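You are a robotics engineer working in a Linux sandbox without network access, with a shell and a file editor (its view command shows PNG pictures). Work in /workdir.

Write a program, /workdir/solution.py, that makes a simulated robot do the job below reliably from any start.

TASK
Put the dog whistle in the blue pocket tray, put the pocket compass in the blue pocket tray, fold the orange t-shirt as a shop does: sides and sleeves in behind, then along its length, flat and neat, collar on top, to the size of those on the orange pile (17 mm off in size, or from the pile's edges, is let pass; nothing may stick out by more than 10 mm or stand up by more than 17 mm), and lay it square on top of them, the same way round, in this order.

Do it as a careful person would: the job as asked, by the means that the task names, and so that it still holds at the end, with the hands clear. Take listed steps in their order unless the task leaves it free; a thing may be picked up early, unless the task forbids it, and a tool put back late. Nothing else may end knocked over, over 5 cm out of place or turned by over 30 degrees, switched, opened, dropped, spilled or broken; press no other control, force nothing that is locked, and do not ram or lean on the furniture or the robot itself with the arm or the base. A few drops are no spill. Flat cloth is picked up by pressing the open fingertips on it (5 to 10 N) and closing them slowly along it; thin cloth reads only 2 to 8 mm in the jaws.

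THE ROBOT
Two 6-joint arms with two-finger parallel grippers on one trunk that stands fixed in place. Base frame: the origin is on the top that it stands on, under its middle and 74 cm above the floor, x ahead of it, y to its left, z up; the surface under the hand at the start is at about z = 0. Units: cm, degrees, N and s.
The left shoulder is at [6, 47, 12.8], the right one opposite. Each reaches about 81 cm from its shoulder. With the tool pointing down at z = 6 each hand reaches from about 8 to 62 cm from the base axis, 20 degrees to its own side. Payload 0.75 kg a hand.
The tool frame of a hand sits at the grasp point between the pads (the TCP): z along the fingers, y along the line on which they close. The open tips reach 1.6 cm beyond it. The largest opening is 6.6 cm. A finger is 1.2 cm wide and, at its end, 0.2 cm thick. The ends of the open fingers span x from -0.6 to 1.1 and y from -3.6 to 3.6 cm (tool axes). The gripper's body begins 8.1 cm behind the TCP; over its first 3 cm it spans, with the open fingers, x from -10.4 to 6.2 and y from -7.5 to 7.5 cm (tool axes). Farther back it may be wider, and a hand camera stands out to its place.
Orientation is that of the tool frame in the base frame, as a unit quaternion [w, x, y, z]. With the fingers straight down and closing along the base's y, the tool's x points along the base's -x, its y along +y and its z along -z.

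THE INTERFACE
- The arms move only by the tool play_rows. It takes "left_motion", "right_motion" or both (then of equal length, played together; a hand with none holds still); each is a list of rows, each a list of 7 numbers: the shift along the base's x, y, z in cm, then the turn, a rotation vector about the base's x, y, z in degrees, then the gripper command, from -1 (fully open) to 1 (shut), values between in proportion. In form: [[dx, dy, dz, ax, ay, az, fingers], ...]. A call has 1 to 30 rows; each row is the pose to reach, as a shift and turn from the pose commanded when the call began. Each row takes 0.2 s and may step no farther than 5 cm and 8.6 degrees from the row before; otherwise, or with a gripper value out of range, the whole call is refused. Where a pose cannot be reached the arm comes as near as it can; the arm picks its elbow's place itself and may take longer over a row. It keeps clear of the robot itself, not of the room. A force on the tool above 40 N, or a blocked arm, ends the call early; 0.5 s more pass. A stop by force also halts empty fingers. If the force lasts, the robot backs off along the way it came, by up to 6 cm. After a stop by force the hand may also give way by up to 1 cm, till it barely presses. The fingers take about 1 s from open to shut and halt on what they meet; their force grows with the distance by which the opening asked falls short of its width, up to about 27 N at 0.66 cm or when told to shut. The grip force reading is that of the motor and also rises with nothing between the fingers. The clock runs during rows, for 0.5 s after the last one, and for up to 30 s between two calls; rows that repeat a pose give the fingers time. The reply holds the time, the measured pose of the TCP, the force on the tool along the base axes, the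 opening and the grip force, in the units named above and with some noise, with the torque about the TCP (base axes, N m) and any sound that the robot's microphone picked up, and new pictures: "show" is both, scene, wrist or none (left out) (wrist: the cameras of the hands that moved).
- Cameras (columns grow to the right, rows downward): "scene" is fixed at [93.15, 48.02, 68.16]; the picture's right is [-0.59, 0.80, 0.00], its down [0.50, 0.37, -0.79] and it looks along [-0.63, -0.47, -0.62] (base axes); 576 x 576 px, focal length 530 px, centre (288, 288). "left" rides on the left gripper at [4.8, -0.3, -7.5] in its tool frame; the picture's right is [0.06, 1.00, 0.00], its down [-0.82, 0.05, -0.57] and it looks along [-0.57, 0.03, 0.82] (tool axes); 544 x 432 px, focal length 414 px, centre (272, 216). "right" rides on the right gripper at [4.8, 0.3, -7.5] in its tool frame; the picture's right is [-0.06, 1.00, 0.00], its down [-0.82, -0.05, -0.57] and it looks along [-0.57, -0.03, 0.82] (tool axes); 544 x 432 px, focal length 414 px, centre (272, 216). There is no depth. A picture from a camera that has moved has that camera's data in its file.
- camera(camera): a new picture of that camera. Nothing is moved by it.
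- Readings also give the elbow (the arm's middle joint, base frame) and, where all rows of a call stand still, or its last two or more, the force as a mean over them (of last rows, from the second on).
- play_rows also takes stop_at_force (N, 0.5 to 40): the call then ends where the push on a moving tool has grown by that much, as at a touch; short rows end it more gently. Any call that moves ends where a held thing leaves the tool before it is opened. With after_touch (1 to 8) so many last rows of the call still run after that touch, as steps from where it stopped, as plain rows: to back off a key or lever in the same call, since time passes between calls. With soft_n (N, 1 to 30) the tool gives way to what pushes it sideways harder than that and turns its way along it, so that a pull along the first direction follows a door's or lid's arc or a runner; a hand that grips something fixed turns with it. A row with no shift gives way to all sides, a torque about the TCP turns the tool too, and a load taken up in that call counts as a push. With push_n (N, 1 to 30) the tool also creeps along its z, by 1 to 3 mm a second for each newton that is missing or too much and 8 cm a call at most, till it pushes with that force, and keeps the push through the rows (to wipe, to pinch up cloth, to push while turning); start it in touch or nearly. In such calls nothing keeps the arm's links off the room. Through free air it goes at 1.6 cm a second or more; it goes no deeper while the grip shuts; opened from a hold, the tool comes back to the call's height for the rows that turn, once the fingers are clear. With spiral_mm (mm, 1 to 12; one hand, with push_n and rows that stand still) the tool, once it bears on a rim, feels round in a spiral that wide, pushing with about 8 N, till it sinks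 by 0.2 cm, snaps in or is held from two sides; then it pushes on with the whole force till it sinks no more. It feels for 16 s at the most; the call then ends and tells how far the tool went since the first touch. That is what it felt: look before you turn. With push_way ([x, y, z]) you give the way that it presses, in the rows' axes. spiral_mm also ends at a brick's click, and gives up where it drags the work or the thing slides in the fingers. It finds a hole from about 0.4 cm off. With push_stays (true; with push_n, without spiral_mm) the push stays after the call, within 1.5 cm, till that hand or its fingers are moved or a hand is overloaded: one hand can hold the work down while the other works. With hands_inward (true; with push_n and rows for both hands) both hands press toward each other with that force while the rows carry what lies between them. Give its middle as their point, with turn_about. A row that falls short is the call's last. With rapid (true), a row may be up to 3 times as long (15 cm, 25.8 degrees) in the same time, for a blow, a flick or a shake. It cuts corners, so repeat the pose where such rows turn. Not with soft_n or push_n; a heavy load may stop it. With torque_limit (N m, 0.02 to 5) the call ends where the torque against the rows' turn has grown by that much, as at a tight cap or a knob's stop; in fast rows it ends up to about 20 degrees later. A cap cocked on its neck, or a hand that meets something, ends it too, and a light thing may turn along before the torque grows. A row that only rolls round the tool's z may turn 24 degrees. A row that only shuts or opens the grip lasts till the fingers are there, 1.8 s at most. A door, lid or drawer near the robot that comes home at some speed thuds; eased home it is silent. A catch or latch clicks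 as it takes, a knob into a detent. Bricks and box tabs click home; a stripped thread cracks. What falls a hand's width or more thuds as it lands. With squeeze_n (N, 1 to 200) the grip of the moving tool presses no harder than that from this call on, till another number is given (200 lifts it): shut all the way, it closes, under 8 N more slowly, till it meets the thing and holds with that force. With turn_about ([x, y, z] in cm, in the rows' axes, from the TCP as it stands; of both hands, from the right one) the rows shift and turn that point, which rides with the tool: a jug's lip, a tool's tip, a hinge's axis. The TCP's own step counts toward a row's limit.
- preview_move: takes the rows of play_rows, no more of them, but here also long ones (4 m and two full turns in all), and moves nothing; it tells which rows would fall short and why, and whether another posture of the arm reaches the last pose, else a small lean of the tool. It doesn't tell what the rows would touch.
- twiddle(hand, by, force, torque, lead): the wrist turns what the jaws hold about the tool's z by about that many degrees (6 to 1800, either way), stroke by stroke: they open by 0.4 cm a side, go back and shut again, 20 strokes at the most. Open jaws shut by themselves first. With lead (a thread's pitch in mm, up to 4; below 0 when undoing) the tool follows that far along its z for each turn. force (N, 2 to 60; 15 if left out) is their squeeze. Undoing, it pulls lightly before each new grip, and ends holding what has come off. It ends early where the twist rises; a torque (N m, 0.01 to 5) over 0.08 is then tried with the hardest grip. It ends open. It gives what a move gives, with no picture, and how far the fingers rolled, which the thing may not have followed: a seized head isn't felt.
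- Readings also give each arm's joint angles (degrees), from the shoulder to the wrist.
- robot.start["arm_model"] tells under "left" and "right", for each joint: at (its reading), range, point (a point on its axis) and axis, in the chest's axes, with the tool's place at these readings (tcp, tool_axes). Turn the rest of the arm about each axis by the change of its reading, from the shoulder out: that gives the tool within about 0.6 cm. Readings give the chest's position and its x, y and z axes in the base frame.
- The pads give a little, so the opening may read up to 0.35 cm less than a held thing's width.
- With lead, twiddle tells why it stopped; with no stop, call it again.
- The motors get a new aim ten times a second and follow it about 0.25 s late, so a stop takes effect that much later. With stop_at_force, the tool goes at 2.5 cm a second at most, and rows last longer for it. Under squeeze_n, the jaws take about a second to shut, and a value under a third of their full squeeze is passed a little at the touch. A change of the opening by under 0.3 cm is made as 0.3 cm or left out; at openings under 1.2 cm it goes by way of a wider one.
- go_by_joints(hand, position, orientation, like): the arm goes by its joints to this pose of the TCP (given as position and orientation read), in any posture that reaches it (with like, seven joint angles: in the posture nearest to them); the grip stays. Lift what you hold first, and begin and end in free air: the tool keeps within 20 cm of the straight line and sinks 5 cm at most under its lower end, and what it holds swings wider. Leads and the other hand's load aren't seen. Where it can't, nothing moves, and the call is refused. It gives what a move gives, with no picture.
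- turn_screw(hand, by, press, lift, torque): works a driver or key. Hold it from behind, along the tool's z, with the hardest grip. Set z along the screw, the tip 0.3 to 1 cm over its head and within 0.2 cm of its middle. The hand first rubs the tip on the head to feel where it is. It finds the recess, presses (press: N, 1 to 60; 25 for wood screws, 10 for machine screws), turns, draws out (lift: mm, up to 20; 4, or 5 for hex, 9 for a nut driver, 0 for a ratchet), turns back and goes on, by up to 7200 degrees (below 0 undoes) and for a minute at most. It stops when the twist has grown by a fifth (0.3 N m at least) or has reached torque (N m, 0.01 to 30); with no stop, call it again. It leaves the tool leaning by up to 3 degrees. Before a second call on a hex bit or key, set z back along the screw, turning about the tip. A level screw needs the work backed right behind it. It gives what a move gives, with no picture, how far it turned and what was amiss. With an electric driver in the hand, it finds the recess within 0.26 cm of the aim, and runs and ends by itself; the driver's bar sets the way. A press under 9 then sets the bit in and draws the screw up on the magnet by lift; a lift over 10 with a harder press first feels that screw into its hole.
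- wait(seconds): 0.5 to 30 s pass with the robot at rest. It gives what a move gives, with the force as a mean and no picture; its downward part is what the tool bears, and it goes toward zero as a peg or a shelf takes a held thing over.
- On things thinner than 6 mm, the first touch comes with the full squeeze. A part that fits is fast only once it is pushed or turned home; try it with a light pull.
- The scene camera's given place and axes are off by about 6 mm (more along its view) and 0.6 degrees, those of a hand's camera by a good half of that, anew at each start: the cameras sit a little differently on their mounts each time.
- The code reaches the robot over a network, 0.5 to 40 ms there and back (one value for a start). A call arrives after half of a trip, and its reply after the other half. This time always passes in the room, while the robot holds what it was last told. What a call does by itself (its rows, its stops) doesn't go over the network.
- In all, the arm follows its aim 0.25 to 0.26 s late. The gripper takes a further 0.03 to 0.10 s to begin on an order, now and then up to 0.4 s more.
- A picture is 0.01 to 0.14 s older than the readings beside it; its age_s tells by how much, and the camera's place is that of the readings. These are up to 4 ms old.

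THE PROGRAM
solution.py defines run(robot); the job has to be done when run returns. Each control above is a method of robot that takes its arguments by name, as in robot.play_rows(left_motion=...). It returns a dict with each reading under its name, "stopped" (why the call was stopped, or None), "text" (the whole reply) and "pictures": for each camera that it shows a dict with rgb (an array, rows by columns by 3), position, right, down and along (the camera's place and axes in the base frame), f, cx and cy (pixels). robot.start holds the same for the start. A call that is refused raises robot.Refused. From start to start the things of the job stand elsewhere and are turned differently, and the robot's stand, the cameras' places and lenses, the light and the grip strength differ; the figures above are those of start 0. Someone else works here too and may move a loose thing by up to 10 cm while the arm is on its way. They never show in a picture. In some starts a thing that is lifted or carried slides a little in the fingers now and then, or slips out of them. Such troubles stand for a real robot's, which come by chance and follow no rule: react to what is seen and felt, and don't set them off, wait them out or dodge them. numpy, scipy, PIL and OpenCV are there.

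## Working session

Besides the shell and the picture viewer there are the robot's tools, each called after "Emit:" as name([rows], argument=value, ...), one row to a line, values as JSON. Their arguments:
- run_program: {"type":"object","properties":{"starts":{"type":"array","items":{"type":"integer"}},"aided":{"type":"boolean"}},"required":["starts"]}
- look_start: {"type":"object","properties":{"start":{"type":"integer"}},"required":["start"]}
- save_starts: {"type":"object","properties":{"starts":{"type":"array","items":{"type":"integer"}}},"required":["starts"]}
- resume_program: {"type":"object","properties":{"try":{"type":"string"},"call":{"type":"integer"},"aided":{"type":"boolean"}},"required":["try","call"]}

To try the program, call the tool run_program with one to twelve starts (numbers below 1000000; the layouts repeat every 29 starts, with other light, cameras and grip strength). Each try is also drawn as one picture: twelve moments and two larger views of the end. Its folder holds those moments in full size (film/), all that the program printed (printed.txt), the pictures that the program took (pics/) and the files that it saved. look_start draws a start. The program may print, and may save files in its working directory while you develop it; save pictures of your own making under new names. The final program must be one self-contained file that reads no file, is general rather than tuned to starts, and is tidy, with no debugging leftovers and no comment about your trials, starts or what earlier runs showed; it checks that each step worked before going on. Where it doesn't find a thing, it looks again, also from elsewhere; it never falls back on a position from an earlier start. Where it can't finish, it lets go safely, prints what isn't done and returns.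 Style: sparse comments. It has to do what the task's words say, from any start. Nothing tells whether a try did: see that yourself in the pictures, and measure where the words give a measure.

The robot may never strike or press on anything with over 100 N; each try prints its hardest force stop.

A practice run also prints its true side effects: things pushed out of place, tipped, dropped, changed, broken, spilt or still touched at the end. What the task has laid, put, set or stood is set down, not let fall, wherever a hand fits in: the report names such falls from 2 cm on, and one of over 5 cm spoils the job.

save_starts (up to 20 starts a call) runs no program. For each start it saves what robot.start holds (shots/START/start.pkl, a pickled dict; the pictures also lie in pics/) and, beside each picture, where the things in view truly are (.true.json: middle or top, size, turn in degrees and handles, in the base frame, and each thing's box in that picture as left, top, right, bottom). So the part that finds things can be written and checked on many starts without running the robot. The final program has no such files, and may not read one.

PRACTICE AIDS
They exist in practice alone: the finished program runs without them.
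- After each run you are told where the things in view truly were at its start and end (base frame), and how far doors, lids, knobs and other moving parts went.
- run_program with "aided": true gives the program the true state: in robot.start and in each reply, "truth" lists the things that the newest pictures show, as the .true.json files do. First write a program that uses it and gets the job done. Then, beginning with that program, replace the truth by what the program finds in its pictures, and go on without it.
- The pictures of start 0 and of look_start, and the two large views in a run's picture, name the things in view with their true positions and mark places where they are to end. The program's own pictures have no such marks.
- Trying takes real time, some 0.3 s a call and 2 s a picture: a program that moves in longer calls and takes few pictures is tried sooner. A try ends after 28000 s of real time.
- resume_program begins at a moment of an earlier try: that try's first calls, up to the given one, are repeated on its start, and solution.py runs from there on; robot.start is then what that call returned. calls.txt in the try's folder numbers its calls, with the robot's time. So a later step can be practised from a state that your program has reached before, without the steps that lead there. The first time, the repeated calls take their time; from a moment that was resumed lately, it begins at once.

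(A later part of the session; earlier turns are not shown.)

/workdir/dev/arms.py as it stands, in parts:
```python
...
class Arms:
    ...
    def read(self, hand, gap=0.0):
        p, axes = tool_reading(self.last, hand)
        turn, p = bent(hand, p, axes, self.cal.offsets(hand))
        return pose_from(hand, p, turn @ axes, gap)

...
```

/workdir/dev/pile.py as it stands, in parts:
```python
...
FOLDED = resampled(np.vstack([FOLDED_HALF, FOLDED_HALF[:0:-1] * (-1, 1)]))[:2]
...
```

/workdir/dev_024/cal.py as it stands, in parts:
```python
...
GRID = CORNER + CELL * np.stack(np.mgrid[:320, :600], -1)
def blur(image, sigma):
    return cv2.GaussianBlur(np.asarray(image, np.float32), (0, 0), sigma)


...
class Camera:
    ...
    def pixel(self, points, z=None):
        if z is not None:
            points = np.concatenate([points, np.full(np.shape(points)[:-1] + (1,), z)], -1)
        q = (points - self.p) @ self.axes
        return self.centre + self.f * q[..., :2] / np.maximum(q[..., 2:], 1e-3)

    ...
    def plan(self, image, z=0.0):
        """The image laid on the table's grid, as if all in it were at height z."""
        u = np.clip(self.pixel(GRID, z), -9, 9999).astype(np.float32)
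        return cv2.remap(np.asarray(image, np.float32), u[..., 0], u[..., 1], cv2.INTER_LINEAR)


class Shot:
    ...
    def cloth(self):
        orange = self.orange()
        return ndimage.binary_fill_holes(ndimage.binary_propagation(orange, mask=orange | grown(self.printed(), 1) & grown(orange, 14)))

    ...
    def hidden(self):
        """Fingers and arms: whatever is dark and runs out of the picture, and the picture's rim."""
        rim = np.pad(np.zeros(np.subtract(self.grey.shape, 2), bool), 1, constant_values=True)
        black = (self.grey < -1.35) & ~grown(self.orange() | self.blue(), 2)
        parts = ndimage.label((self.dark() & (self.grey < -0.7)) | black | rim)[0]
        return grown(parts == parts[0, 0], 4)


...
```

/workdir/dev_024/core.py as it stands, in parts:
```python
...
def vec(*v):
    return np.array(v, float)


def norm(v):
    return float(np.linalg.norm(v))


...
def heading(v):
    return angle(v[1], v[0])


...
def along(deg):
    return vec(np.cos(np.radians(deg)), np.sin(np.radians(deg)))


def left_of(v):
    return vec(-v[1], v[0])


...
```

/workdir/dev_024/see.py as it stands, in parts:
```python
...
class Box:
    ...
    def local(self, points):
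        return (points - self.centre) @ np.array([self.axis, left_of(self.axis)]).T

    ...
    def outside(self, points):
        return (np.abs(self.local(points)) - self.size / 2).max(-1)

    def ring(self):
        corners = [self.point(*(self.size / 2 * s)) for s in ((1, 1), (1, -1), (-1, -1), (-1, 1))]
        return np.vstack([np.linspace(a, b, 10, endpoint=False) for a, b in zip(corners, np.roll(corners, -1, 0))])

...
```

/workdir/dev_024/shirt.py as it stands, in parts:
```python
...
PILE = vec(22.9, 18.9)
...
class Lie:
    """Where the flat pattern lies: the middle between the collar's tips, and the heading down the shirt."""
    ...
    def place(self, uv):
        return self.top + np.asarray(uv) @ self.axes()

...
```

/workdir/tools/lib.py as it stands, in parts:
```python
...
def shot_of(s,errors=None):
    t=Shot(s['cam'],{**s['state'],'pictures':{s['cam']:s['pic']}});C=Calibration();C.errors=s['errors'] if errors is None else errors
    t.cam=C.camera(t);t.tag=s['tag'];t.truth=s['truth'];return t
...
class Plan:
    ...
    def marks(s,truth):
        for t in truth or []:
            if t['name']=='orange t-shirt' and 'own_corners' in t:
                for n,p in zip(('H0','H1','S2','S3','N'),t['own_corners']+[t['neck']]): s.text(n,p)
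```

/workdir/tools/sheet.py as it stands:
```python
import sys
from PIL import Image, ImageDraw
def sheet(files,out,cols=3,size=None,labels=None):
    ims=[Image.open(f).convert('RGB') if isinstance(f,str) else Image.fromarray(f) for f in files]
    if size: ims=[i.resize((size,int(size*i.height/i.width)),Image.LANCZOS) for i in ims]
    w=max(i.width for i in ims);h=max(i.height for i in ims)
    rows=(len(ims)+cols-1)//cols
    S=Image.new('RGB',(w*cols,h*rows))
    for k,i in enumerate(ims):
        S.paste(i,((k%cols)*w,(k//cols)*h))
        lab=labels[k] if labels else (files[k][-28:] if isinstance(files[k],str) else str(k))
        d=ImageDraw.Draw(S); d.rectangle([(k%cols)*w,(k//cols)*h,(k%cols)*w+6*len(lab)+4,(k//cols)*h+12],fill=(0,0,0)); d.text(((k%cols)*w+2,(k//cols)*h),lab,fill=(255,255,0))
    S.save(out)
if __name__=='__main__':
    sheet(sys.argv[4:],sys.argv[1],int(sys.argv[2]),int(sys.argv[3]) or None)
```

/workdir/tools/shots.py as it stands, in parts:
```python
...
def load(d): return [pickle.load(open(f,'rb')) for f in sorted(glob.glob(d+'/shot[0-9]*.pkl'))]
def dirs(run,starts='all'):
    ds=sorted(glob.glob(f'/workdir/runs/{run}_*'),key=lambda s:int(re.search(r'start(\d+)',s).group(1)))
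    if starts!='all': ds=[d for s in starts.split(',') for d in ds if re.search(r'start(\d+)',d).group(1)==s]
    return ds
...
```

View /workdir/view/a.png

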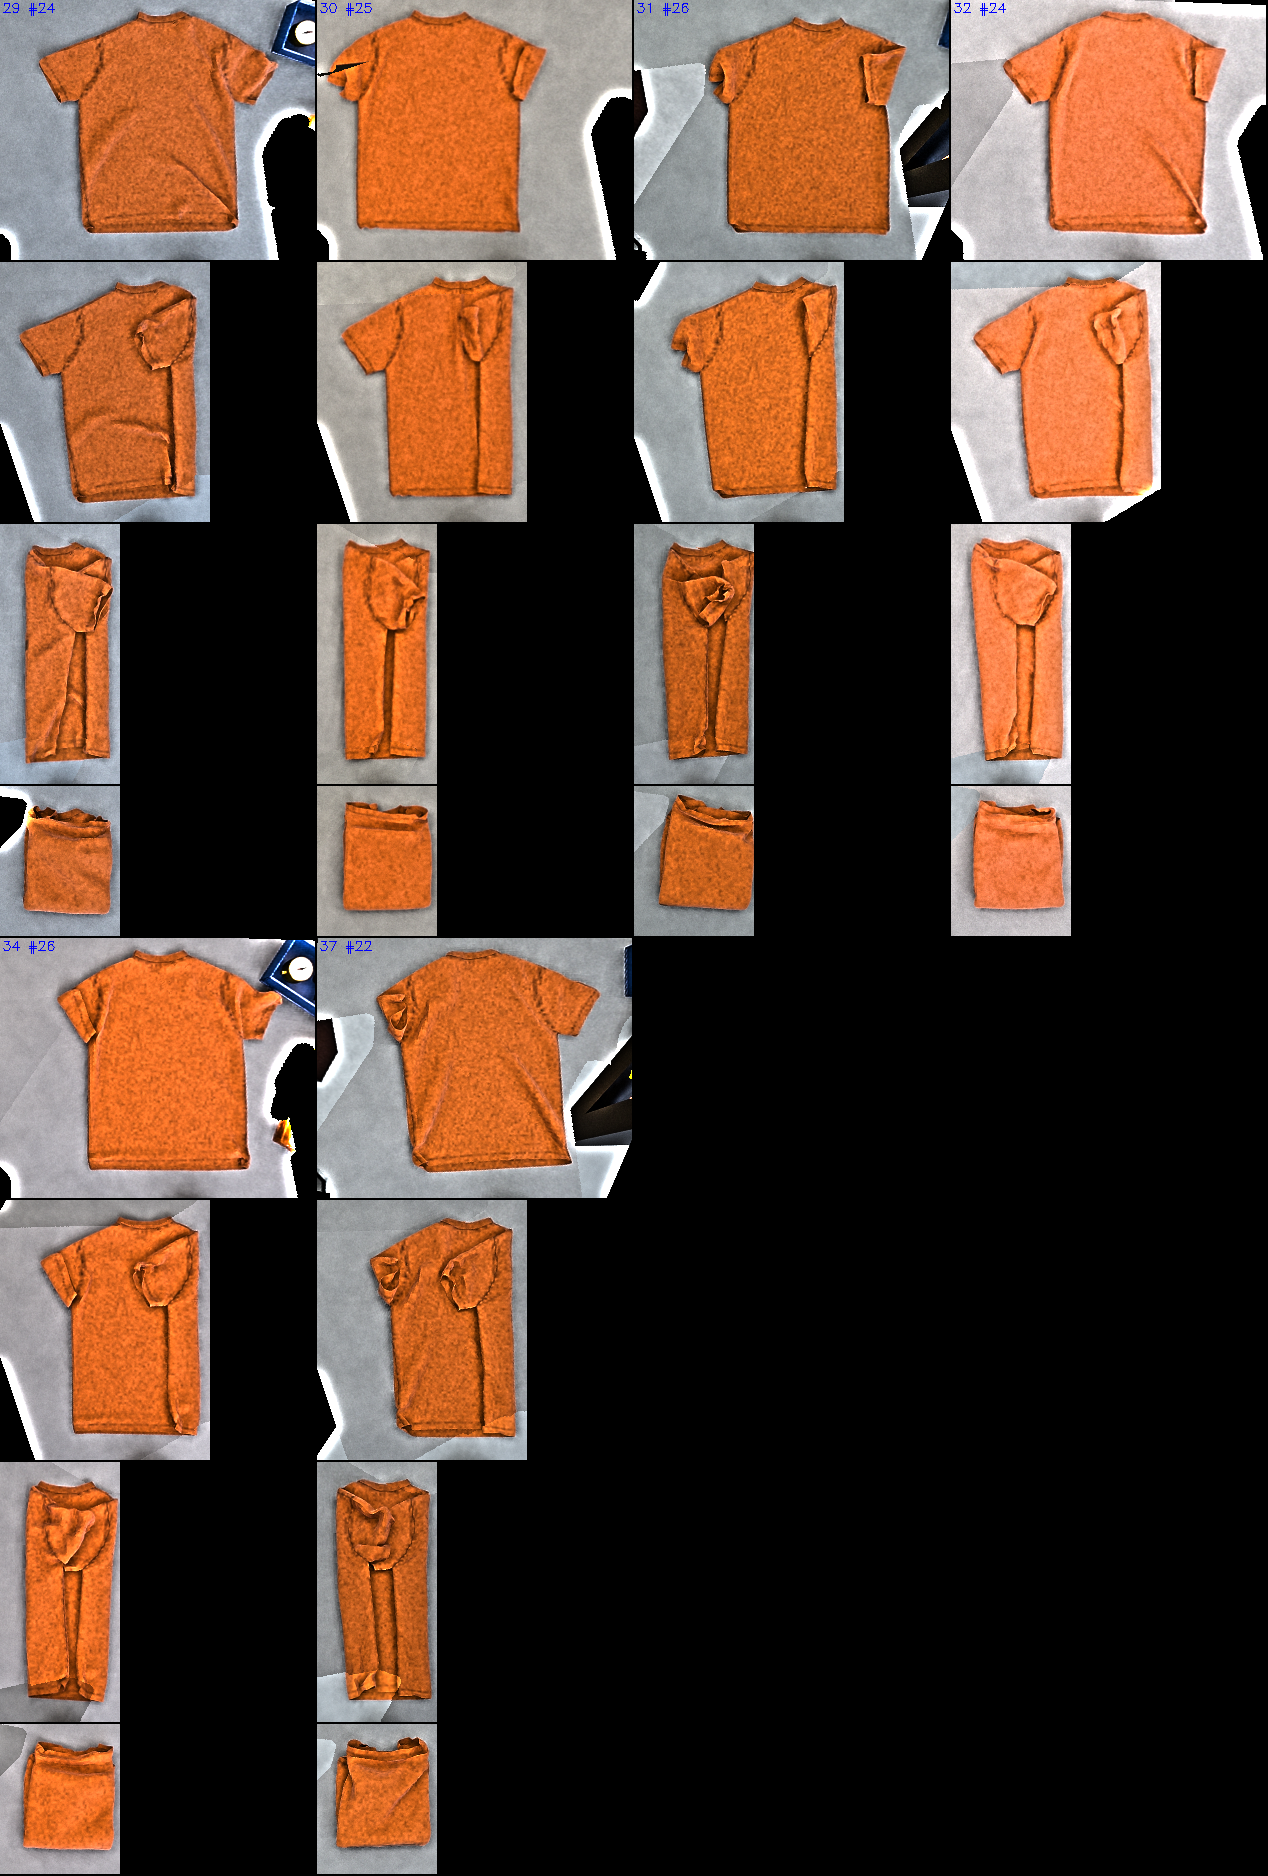

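```bash
cd /workdir; cat > tools/sizes.py <<'E'
"""sizes.py RUN STARTS [tags]: true marks of the shirt and its seen outline against the true pile (a along, b to the left)"""
exec(open('/workdir/tools/lib.py').read())
np.set_printoptions(precision=1,suppress=True,linewidth=250,formatter={'float':lambda v:'%5.1f'%v})
for name in (sys.argv[3] if len(sys.argv)>3 else 'back').split(','):
  for d in dirs(sys.argv[1],sys.argv[2]):
    S=load(d);g=[s for s in S if s['tag']==name]
    if not g: continue
    g=g[-2:] if name=='back' else g[:2]
    T=[t for s in g for t in s['truth'] or [] if t['name']=='orange t-shirt'][0]
    P=[t for s in g for t in s['truth'] or [] if t['name'].startswith('folded') and t['centre'][2]>2]
    if not P: continue
    box=Box(vec(*P[0]['centre'][:2]),along(P[0]['yaw']-90),PILE)
    C=box.local(np.array(T['corners'])[:,:2]);C=C[np.argsort(np.arctan2(C[:,1],C[:,0]))]
    sh=[shot_of(s) for s in g]
    cells=np.ones(GRID.shape[:2],bool)
    for s in sh: cells&=s.cam.plan(s.cloth()|s.hidden(),5.0)>.5
    L=box.local(GRID[cells&(box.outside(GRID)<4)])
    print(d[-2:],name,'c',box.local(vec(*T['centre'][:2])),'corners',*C,'N',box.local(vec(*T['neck'][:2])),'seen',L.min(0),L.max(0),np.ptp(L,axis=0),'top %.1f'%(T['top_z']-4.2))
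E
OMP_NUM_THREADS=1 python tools/sizes.py 027 29,30,31,32,34,37,38,39,40,41,49,56 piled,back; for k in 29 30 31 32 34 37 38 39 40 41 49 56; do echo $k $(grep -E '^\* ' runs/027_start$k/log.txt | grep -E 'right_edge' | tail -1 | sed 's/.*->//') $(grep -E '^\* ' runs/027_start$k/log.txt | grep -E 'as_strip|as_packet' | tail -2 | sed 's/.*->//') $(grep -E 'push' runs/027_start$k/log.txt | grep '|' | tail -4 | grep -oE 'w=[0-9.]+' | tr '\n' ' '); done
```

```text
29 piled c [  0.1   0.1] corners [-10.0  -8.1] [  9.3  -8.0] [ 10.0   8.3] [-11.6   8.1] N [-11.5   3.2] seen [-12.9 -13.3] [ 15.3   9.8] [ 28.2  23.1] top 4.0
30 piled c [  0.4  -0.1] corners [-10.1  -8.0] [  9.4  -8.1] [  9.7   8.5] [-11.2   8.0] N [-10.1   2.9] seen [-11.7 -13.2] [ 15.3   9.0] [ 27.0  22.2] top 4.1
31 piled c [  0.6  -0.1] corners [ -7.7 -10.6] [ 10.1  -8.1] [  9.6   8.9] [-11.0   7.5] N [ -9.3   2.6] seen [-11.1 -13.4] [ 15.3   9.8] [ 26.5  23.2] top 4.1
32 piled c [  0.9   0.1] corners [ -8.4  -9.2] [  9.8  -9.2] [ 10.5   7.9] [ -9.3   9.3] N [-10.2   1.6] seen [-11.1 -13.4] [ 14.8  10.2] [ 25.9  23.6] top 3.9
34 piled c [  1.2  -0.3] corners [ -7.7 -10.3] [ 10.4  -8.4] [ 10.5   8.4] [ -8.7   7.8] N [ -9.7   0.2] seen [-15.4 -13.4] [ 15.4   9.6] [ 30.9  23.1] top 4.0
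37 piled c [  1.2  -0.2] corners [ -7.8  -9.6] [ 10.4  -9.1] [ 10.4   9.0] [ -7.2  10.2] N [ -9.7  -0.5] seen [-10.4 -13.4] [ 15.3   9.9] [ 25.7  23.3] top 3.6
38 piled c [  1.1  -0.2] corners [ -7.3  -9.3] [ 10.0  -8.8] [ 10.4   8.1] [ -9.3   7.9] N [ -9.4   0.3] seen [-10.3  -9.9] [ 11.2   8.9] [ 21.5  18.8] top 4.4
39 piled c [  0.4   0.5] corners [ -8.4  -8.4] [  9.6  -8.2] [ 10.0   8.3] [-10.5   9.4] N [-11.1   2.8] seen [-15.4  -9.8] [ 10.8  10.1] [ 26.2  19.9] top 4.3
40 piled c [  0.1  -0.1] corners [ -9.9  -7.3] [  9.3  -8.0] [  8.9   7.8] [-12.6   6.5] N [-11.0   1.4] seen [-15.4  -9.7] [ 11.2   9.0] [ 26.7  18.7] top 4.3
41 piled c [  0.6  -0.0] corners [ -8.8  -9.0] [  9.4  -8.7] [  9.7   8.5] [-11.2   8.0] N [ -9.3   2.9] seen [-15.4 -13.4] [ 15.4  10.4] [ 30.9  23.9] top 3.8
49 piled c [  0.5   0.6] corners [ -8.7  -7.7] [  8.9  -8.2] [ 10.3   8.5] [-10.2   9.2] N [ -9.6   3.9] seen [-15.4 -13.4] [ 15.3  10.8] [ 30.8  24.3] top 3.8
56 piled c [  0.6   0.1] corners [ -9.7  -9.4] [  9.6  -7.8] [  9.8   8.1] [ -8.6   8.8] N [ -9.4  -0.0] seen [-11.1 -10.3] [ 10.5  10.0] [ 21.6  20.3] top 3.9
29 back c [  0.0  -0.1] corners [ -9.9  -8.2] [  9.7  -8.2] [  9.8   8.1] [-11.7   8.4] N [-11.8   3.0] seen [-15.4 -13.4] [ 15.4  10.6] [ 30.9  24.0] top 3.4
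30 back c [  0.5  -0.4] corners [-10.0  -8.4] [  9.8  -8.7] [  9.9   8.3] [-11.4   7.5] N [-10.2   2.4] seen [-15.4  -9.6] [ 10.3   9.1] [ 25.7  18.7] top 3.4
31 back c [  0.7  -0.5] corners [ -7.9 -10.8] [ 10.4  -8.4] [  9.9   8.6] [-10.7   7.0] N [ -9.7   2.0] seen [-15.4 -13.4] [ 15.4  10.3] [ 30.8  23.7] top 3.6
32 back c [  0.7  -0.1] corners [ -8.8  -9.8] [  9.9  -9.2] [ 10.3   8.0] [-10.2   8.8] N [-10.9   1.0] seen [-15.4  -9.8] [ 15.4  10.0] [ 30.8  19.8] top 3.2
34 back c [  1.2  -0.6] corners [ -7.5 -11.1] [ 10.7  -8.5] [ 10.4   8.5] [ -8.9   8.5] N [-10.1  -0.5] seen [-14.3 -13.4] [ 15.4  12.7] [ 29.6  26.1] top 3.2
37 back c [  1.2  -0.3] corners [ -7.9  -9.9] [ 10.7  -9.3] [ 10.5   8.9] [ -6.9  10.2] N [ -9.8  -0.9] seen [-15.4 -13.4] [ 11.4   9.9] [ 26.9  23.3] top 3.4
38 back c [  0.8  -0.8] corners [ -7.7 -10.3] [ 10.2  -9.3] [  9.9   8.0] [-10.7   6.7] N [-10.3  -0.7] seen [-15.4 -13.4] [ 15.4   9.0] [ 30.8  22.4] top 3.4
39 back c [  0.3   0.1] corners [ -8.5  -9.2] [ 10.0  -8.2] [ 10.0   8.2] [-10.8   8.7] N [-11.3   2.1] seen [-15.4 -13.4] [ 15.4   9.2] [ 30.8  22.7] top 3.6
40 back c [  0.0  -0.3] corners [ -9.7  -7.7] [  9.4  -8.2] [  9.3   7.8] [-12.7   6.4] N [-11.6   1.4] seen [-15.4 -13.4] [ 11.1   8.8] [ 26.5  22.2] top 3.5
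41 back c [  0.6  -0.3] corners [ -8.6  -9.7] [  9.7  -8.9] [ 10.2   8.3] [-11.1   7.2] N [ -9.6   2.2] seen [-10.9 -13.4] [ 11.4  10.3] [ 22.3  23.7] top 3.8
49 back c [  0.5   0.5] corners [ -8.9  -7.9] [  9.0  -8.4] [ 10.4   8.6] [-10.8   8.9] N [-10.2   3.6] seen [-11.6 -13.4] [ 15.2  10.3] [ 26.9  23.7] top 3.2
56 back c [  0.6  -0.7] corners [ -9.9  -9.8] [ 10.3  -8.3] [  9.4   7.8] [ -9.5   6.9] N [ -9.5  -1.7] seen [-15.4 -13.4] [ 10.4  13.4] [ 25.9  26.9] top 3.4
29 (-9.4 -8.7) Box([33.6 -0.1] 178 [43.3 17.1]) Box([44.3 -0.5] 179 [21.1 17.3]) w=0.26 w=0.29 w=0.3 w=0.26 w=0.3 w=0.23 w=0.76 w=0.76
30 (-9.3 -8.8) Box([34.2 -0.3] 179 [43.8 17.1]) Box([45.1 -0.8] 180 [21.2 17.3]) w=0.22 w=0.33 w=0.31 w=0.33 w=0.33 w=0.33 w=0.81 w=0.68
31 (-9.8 -9.1) Box([34.2 -1.1] 177 [43.4 18.2]) Box([45.8 -1.7] 176 [22. 18.4]) w=0.22 w=0.28 w=0.25 w=0.31 w=0.39 w=0.31 w=0.84 w=0.81
32 (-10.2 -9.0) Box([34.1 -0.5] -178 [44.2 18. ]) Box([45.4 -0.3] 180 [21.2 17.8]) w=0.24 w=0.3 w=0.24 w=0.3 w=0.38 w=0.27 w=0.62 w=0.65
34 (-9.8 -9.3) Box([33.4 -0.4] 177 [43.2 18. ]) Box([44.8 -0.8] 177 [21.1 17.8]) w=0.28 w=0.35 w=0.34 w=0.29 w=0.37 w=0.32 w=0.7 w=0.86
37 (-8.6 -8.4) Box([33.6 0.2] 179 [43.8 18.5]) Box([45.6 -0.1] 179 [21.6 18.3]) w=0.25 w=0.29 w=0.34 w=0.3 w=0.34 w=0.34 w=0.74 w=0.7
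38 (-9.4 -8.9) Box([34.4 -0.9] 177 [43.7 18. ]) Box([47.6 -1.9] -175 [21.7 17.8]) w=0.22 w=0.35 w=0.35 w=0.26 w=0.29 w=0.26 w=0.74 w=0.7
39 (-9.6 -9.0) Box([33.9 -1.2] 179 [43.4 18.5]) Box([44.5 -1.5] -177 [21.1 18.5]) w=0.25 w=0.35 w=0.4 w=0.2 w=0.23 w=0.25 w=0.65 w=0.8
40 (-9.7 -9.0) Box([33.9 -0.9] -180 [43.7 16.8]) Box([45.5 -0.7] -178 [21. 17.]) w=0.24 w=0.34 w=0.27 w=0.29 w=0.38 w=0.26 w=0.62 w=0.77
41 (-8.5 -8.9) Box([34.4 -0.2] 180 [44.3 17.3]) Box([45.9 -0.4] -179 [21.4 17.3]) w=0.23 w=0.29 w=0.29 w=0.2 w=0.33 w=0.34 w=0.75 w=0.66
49 (-10.3 -8.9) Box([32.9 -1. ] -177 [44.3 17.5]) Box([43.9 0.1] -177 [21.4 17.6]) w=0.23 w=0.26 w=0.26 w=0.26 w=0.23 w=0.31 w=0.73 w=0.7
56 (-8.4 -8.7) Box([33.9 -1.6] -180 [44.3 17.2]) Box([45.3 -1.8] 179 [21.6 17.5]) w=0.22 w=0.34 w=0.42 w=0.25 w=0.36 w=0.3 w=0.88 w=0.82
```

```bash
cd /workdir; cat > tools/close.py <<'E'
"""close.py OUT COLS RUN STARTS [tag]: large top view in the true pile's frame with both pile outlines and the true marks"""
exec(open('/workdir/tools/lib.py').read())
out,cols,run,starts=sys.argv[1:5];name=sys.argv[5] if len(sys.argv)>5 else 'back';ims=[];labs=[];px=float(os.environ.get('PX',.06))
for d in dirs(run,starts):
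    S=load(d);g=[s for s in S if s['tag']==name and s['cam']!='scene']
    if len(g)<2: continue
    g=g[-2:] if name=='back' else g[:2]
    T=[t for s in g for t in s['truth'] or [] if t['name']=='orange t-shirt'][0]
    P={round(t['centre'][2]):Box(vec(*t['centre'][:2]),along(t['yaw']-90),PILE) for s in g for t in s['truth'] or [] if t['name'].startswith('folded')}
    box=P[3]
    a,b=np.meshgrid(np.arange(13.5,-14,-px),np.arange(12.5,-12.5,-px),indexing='ij')
    G=box.centre+a[...,None]*box.axis+b[...,None]*left_of(box.axis)
    sh=[shot_of(s) for s in g]
    im=[cv2.remap(s.rgb,*np.moveaxis(s.cam.pixel(G,5.4).astype(np.float32),-1,0),cv2.INTER_CUBIC) for s in sh]
    im=np.where((b>0)[...,None],*(im if sh[0].cam.p[1]>sh[1].cam.p[1] else im[::-1])).astype(np.float32)
    im=np.uint8(np.clip(im+1.5*(blur(im,1.2)-blur(im,10)),0,255)).copy()
    uv=lambda p:tuple(np.int32(((12.5,13.5)-box.local(np.asarray(p)[:2])[::-1])/px))
    for z,c in((3,(0,0,255)),(1,(0,160,0))):
        if z in P:
            for p in Lie(P[z].centre,heading(P[z].axis)).place(FOLDED[0])[::2]: cv2.circle(im,uv(p),1,c,-1)
    cv2.polylines(im,[np.array([uv(p) for p in box.ring()])],True,(255,255,255))
    for n,p in zip('HHSSN',T['own_corners']+[T['neck']]): cv2.putText(im,n,tuple(np.add(uv(p),(-4,4))),0,.4,(0,0,0))
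    for p in T['corners']: cv2.circle(im,uv(p),3,(0,0,0),1)
    ims.append(im);labs.append(d.split('/')[-1].replace('_start','/')+f" top {T['top_z']-4.2:.1f}")
contact(ims,out,int(cols),None,labs)
E
OMP_NUM_THREADS=1 python tools/close.py view/a.png 4 027 29,30,31,32,34,37,38,39,40,41,49,56
```

```text
(no output)
```

View /workdir/view/a.png

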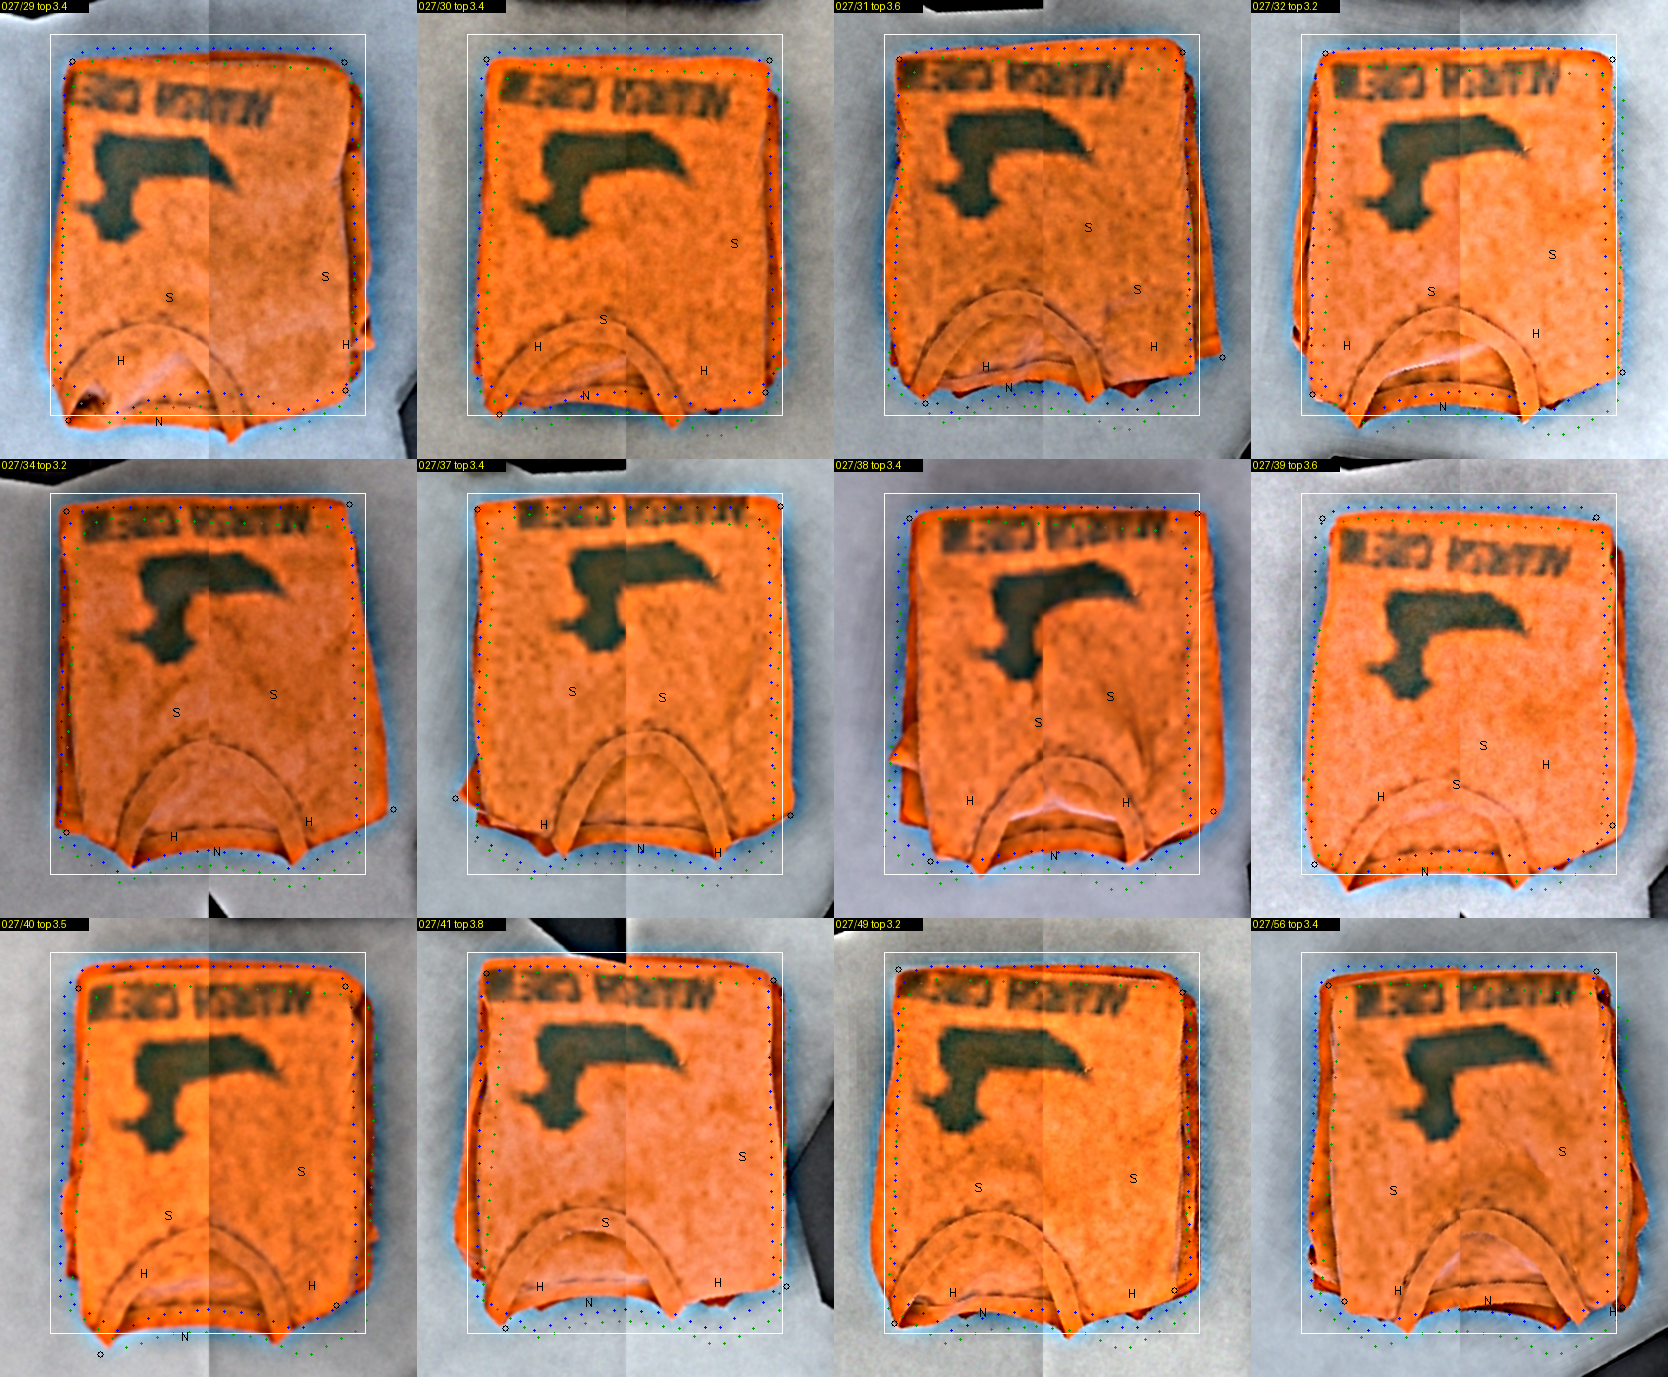

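```bash
cd /workdir; cat tools/reel.py; OMP_NUM_THREADS=1 python tools/marks.py 027 29,30,31,32,34,37,38,39,40,41,49,56 strip,packet,back | cut -c1-150; cat > /tmp/r.py <<'E'
exec(open('/workdir/tools/lib.py').read())
ims=[];labs=[]
for k in (29,37,39):
    S=[s for s in load(f'/workdir/runs/027_start{k}') if s['tag'].startswith('lay') and s['cam']=='scene']
    print(k,len(S),shot_of(S[0]).cam.p)
    for s in S:
        t=shot_of(s);T=[x for x in s['truth'] if x['name']=='orange t-shirt'][0]
        c=t.cam.pixel(vec(*T['centre']));h=int(19*t.cam.f/norm(t.cam.p-vec(*T['centre'])))
        im=cv2.getRectSubPix(t.rgb,(2*h,2*h),tuple(map(float,c)));ims.append(cv2.resize(im,(270,270),interpolation=cv2.INTER_CUBIC));labs.append(f"{k} {s['state']['clock']}")
contact(ims,'/workdir/view/a.png',7,None,labs)
E
OMP_NUM_THREADS=1 python /tmp/r.py
```

```text
"""reel.py OUT COLS RUN STARTS TAGREGEX x y z half [size]: scene shots cropped round a point"""
exec(open('/workdir/tools/lib.py').read())
out,cols,run,starts,tag=sys.argv[1:6];x,y,z,half=map(float,sys.argv[6:10]);size=int(sys.argv[10]) if len(sys.argv)>10 else 300;ims=[];labs=[]
for r in run.split('+'):
  for d in dirs(r,starts):
    for i,s in enumerate(load(d)):
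        if s['cam']=='scene' and re.search(tag,s['tag']):
            sh=shot_of(s);u=sh.cam.pixel(vec(x,y),z);h=half*sh.cam.f/norm(sh.cam.p-vec(x,y,z));k=size/2/h
            im=cv2.warpAffine(sh.rgb,np.float32([[k,0,size/2-k*u[0]],[0,k,size/2-k*u[1]]]),(size,size),flags=cv2.INTER_CUBIC)
            g=np.log(im.astype(np.float32).mean(-1)+4);ims.append(np.uint8(np.clip(im*np.exp(np.clip(1.2*(g-blur(g,8)),-.3,.3))[...,None],0,255)));labs.append(f"{r} #{i} {s['tag']}")
contact(ims,out,int(cols),None,labs)
027_start29
   strip  H [-20.6   2.1] [-19.9  -5.1] S [ 12.9   1.1] [ 12.8  -7.5] N [ 21.4   2.0] [43.3 17.1]
   packet H [  9.1   3.0] [  7.9  -5.5] S [  1.6   1.3] [  1.5  -7.5] N [ 10.0   1.9] [21.1 17.3]
   back   H [ -8.1   5.2] [ -7.2  -8.2] S [ -4.3   2.3] [ -3.1  -7.0] N [-11.8   3.0] ext [-11.7  -8.2] [  9.8   8.4] top 3.4
027_start30
   strip  H [-20.8   1.3] [-21.1  -1.5] S [ 14.6   2.0] [ 10.3  -6.3] N [ 20.9   2.5] [43.8 17.1]
   packet H [ 10.5   2.0] [  9.9  -2.3] S [  3.1   2.0] [ -0.7  -6.1] N [  9.1   2.2] [21.2 17.3]
   back   H [ -7.3   5.3] [ -8.7  -4.7] S [ -5.7   1.3] [ -1.1  -6.5] N [-10.2   2.4] ext [-11.4  -8.7] [  9.9   8.3] top 3.4
027_start31
   strip  H [-20.3  -0.4] [-20.2  -3.4] S [ 10.7  -3.6] [ 14.7  -6.0] N [ 20.1   2.1] [43.4 18.2]
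   packet H [  9.4   1.3] [  8.5  -3.5] S [ -1.3  -3.4] [  2.3  -5.8] N [  7.8   2.0] [22.  18.4]
   back   H [ -8.5   3.4] [ -7.3  -6.7] S [ -0.1  -2.8] [ -3.9  -5.7] N [ -9.7   2.0] ext [-10.7 -10.8] [ 10.4   8.6] top 3.6
027_start32
   strip  H [-19.0   2.0] [-20.5  -2.6] S [ 14.7   1.2] [ 11.7  -6.6] N [ 21.7   1.4] [44.2 18. ]
   packet H [  8.0   2.9] [  8.3  -2.9] S [  2.9   1.2] [  0.7  -6.3] N [  9.9   1.5] [21.2 17.8]
   back   H [ -7.2   6.8] [ -6.5  -4.5] S [ -4.0   1.7] [ -1.8  -5.6] N [-10.9   1.0] ext [-10.2  -9.8] [ 10.3   8.8] top 3.2
027_start34
   strip  H [-18.9   0.5] [-20.6  -4.7] S [ 11.7   1.9] [ 12.9  -4.4] N [ 21.1   0.8] [43.2 18. ]
   packet H [  9.2   0.3] [ 10.0  -4.8] S [ -0.3   2.2] [  1.5  -4.1] N [  8.9   1.0] [21.1 17.8]
   back   H [ -9.1   2.1] [ -8.3  -6.0] S [ -1.7   1.9] [ -0.6  -3.9] N [-10.1  -0.5] ext [ -8.9 -11.1] [ 10.7   8.5] top 3.2
027_start37
   strip  H [-19.4   1.0] [-21.3  -3.5] S [ 11.1   3.0] [ 12.7  -2.3] N [ 21.3  -0.0] [43.8 18.5]
   packet H [  8.6   2.0] [ 10.0  -2.8] S [ -1.5   3.1] [  0.3  -2.0] N [  8.4  -0.1] [21.6 18.3]
   back   H [ -8.4   4.9] [-10.1  -5.5] S [ -0.4   3.2] [ -0.8  -2.2] N [ -9.8  -0.9] ext [ -7.9  -9.9] [ 10.7  10.2] top 3.4
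027_start38
   strip  H [-18.2   1.3] [-21.3  -3.3] S [ 13.9   1.7] [ 11.5  -3.2] N [ 20.8   2.4] [43.7 18. ]
   packet H [  8.5   3.2] [ 10.8  -3.8] S [  1.3   1.8] [ -1.3  -2.9] N [  8.3   2.1] [21.7 17.8]
   back   H [ -7.0   4.4] [ -7.1  -5.0] S [ -2.3   0.3] [ -0.8  -4.1] N [-10.3  -0.7] ext [-10.7 -10.3] [ 10.2   8.0] top 3.4
027_start39
   strip  H [-18.9   1.0] [-20.1  -1.9] S [ 15.8   1.4] [ 12.0  -2.6] N [ 21.4   3.5] [43.4 18.5]
   packet H [  7.9   2.6] [  8.4  -1.6] S [  4.4   1.6] [  1.6  -1.4] N [ 10.2   3.1] [21.1 18.5]
   back   H [ -6.7   4.7] [ -4.9  -5.2] S [ -6.0   0.2] [ -3.7  -1.5] N [-11.3   2.1] ext [-10.8  -9.2] [ 10.0   8.7] top 3.6
027_start40
   strip  H [-20.9   1.8] [-21.2  -2.0] S [ 13.8   2.7] [ 10.7  -4.7] N [ 20.8   2.4] [43.7 16.8]
   packet H [  9.0   1.8] [  9.8  -2.9] S [  1.7   2.5] [ -0.8  -5.2] N [  8.6   2.0] [21. 17.]
   back   H [ -7.8   3.9] [ -8.5  -6.2] S [ -4.3   2.4] [ -1.7  -5.6] N [-11.6   1.4] ext [-12.7  -8.2] [  9.4   7.8] top 3.5
027_start41
   strip  H [-21.2   1.1] [-21.3  -2.9] S [ 13.3   1.0] [  9.0  -6.6] N [ 19.7   2.8] [44.3 17.3]
   packet H [  8.6   4.3] [  8.8  -4.0] S [  1.4   1.2] [ -2.1  -6.9] N [  7.6   2.8] [21.4 17.3]
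   back   H [ -8.6   5.1] [ -8.3  -5.5] S [ -4.8   1.2] [ -0.8  -7.0] N [ -9.6   2.2] ext [-11.1  -9.7] [ 10.2   8.3] top 3.8
027_start49
   strip  H [-19.8   0.8] [-20.2  -1.0] S [ 12.6   2.3] [ 10.8  -6.3] N [ 21.4   2.0] [44.3 17.5]
   packet H [  9.1   0.8] [  9.4  -3.0] S [  0.5   2.3] [ -0.1  -6.6] N [  9.0   1.8] [21.4 17.6]
   back   H [ -9.0   5.4] [ -9.0  -5.3] S [ -2.7   3.8] [ -2.1  -5.5] N [-10.2   3.6] ext [-10.8  -8.4] [ 10.4   8.9] top 3.2
027_start56
   strip  H [-20.1   3.9] [-21.4  -1.0] S [ 12.0   4.6] [ 10.3  -4.4] N [ 20.7  -0.4] [44.3 17.2]
   packet H [ 10.5   2.1] [ 11.0  -2.9] S [ -0.4   5.0] [ -1.3  -4.1] N [  8.0   0.0] [21.6 17.5]
   back   H [ -8.8   3.7] [-10.1  -9.2] S [ -2.9   4.0] [ -0.5  -6.2] N [ -9.5  -1.7] ext [ -9.9  -9.8] [ 10.3   7.8] top 3.4
29 11 [109.    5.4  67.7]
37 11 [ 85.6 -53.9  73.4]
39 11 [77.2 43.4 84. ]
```

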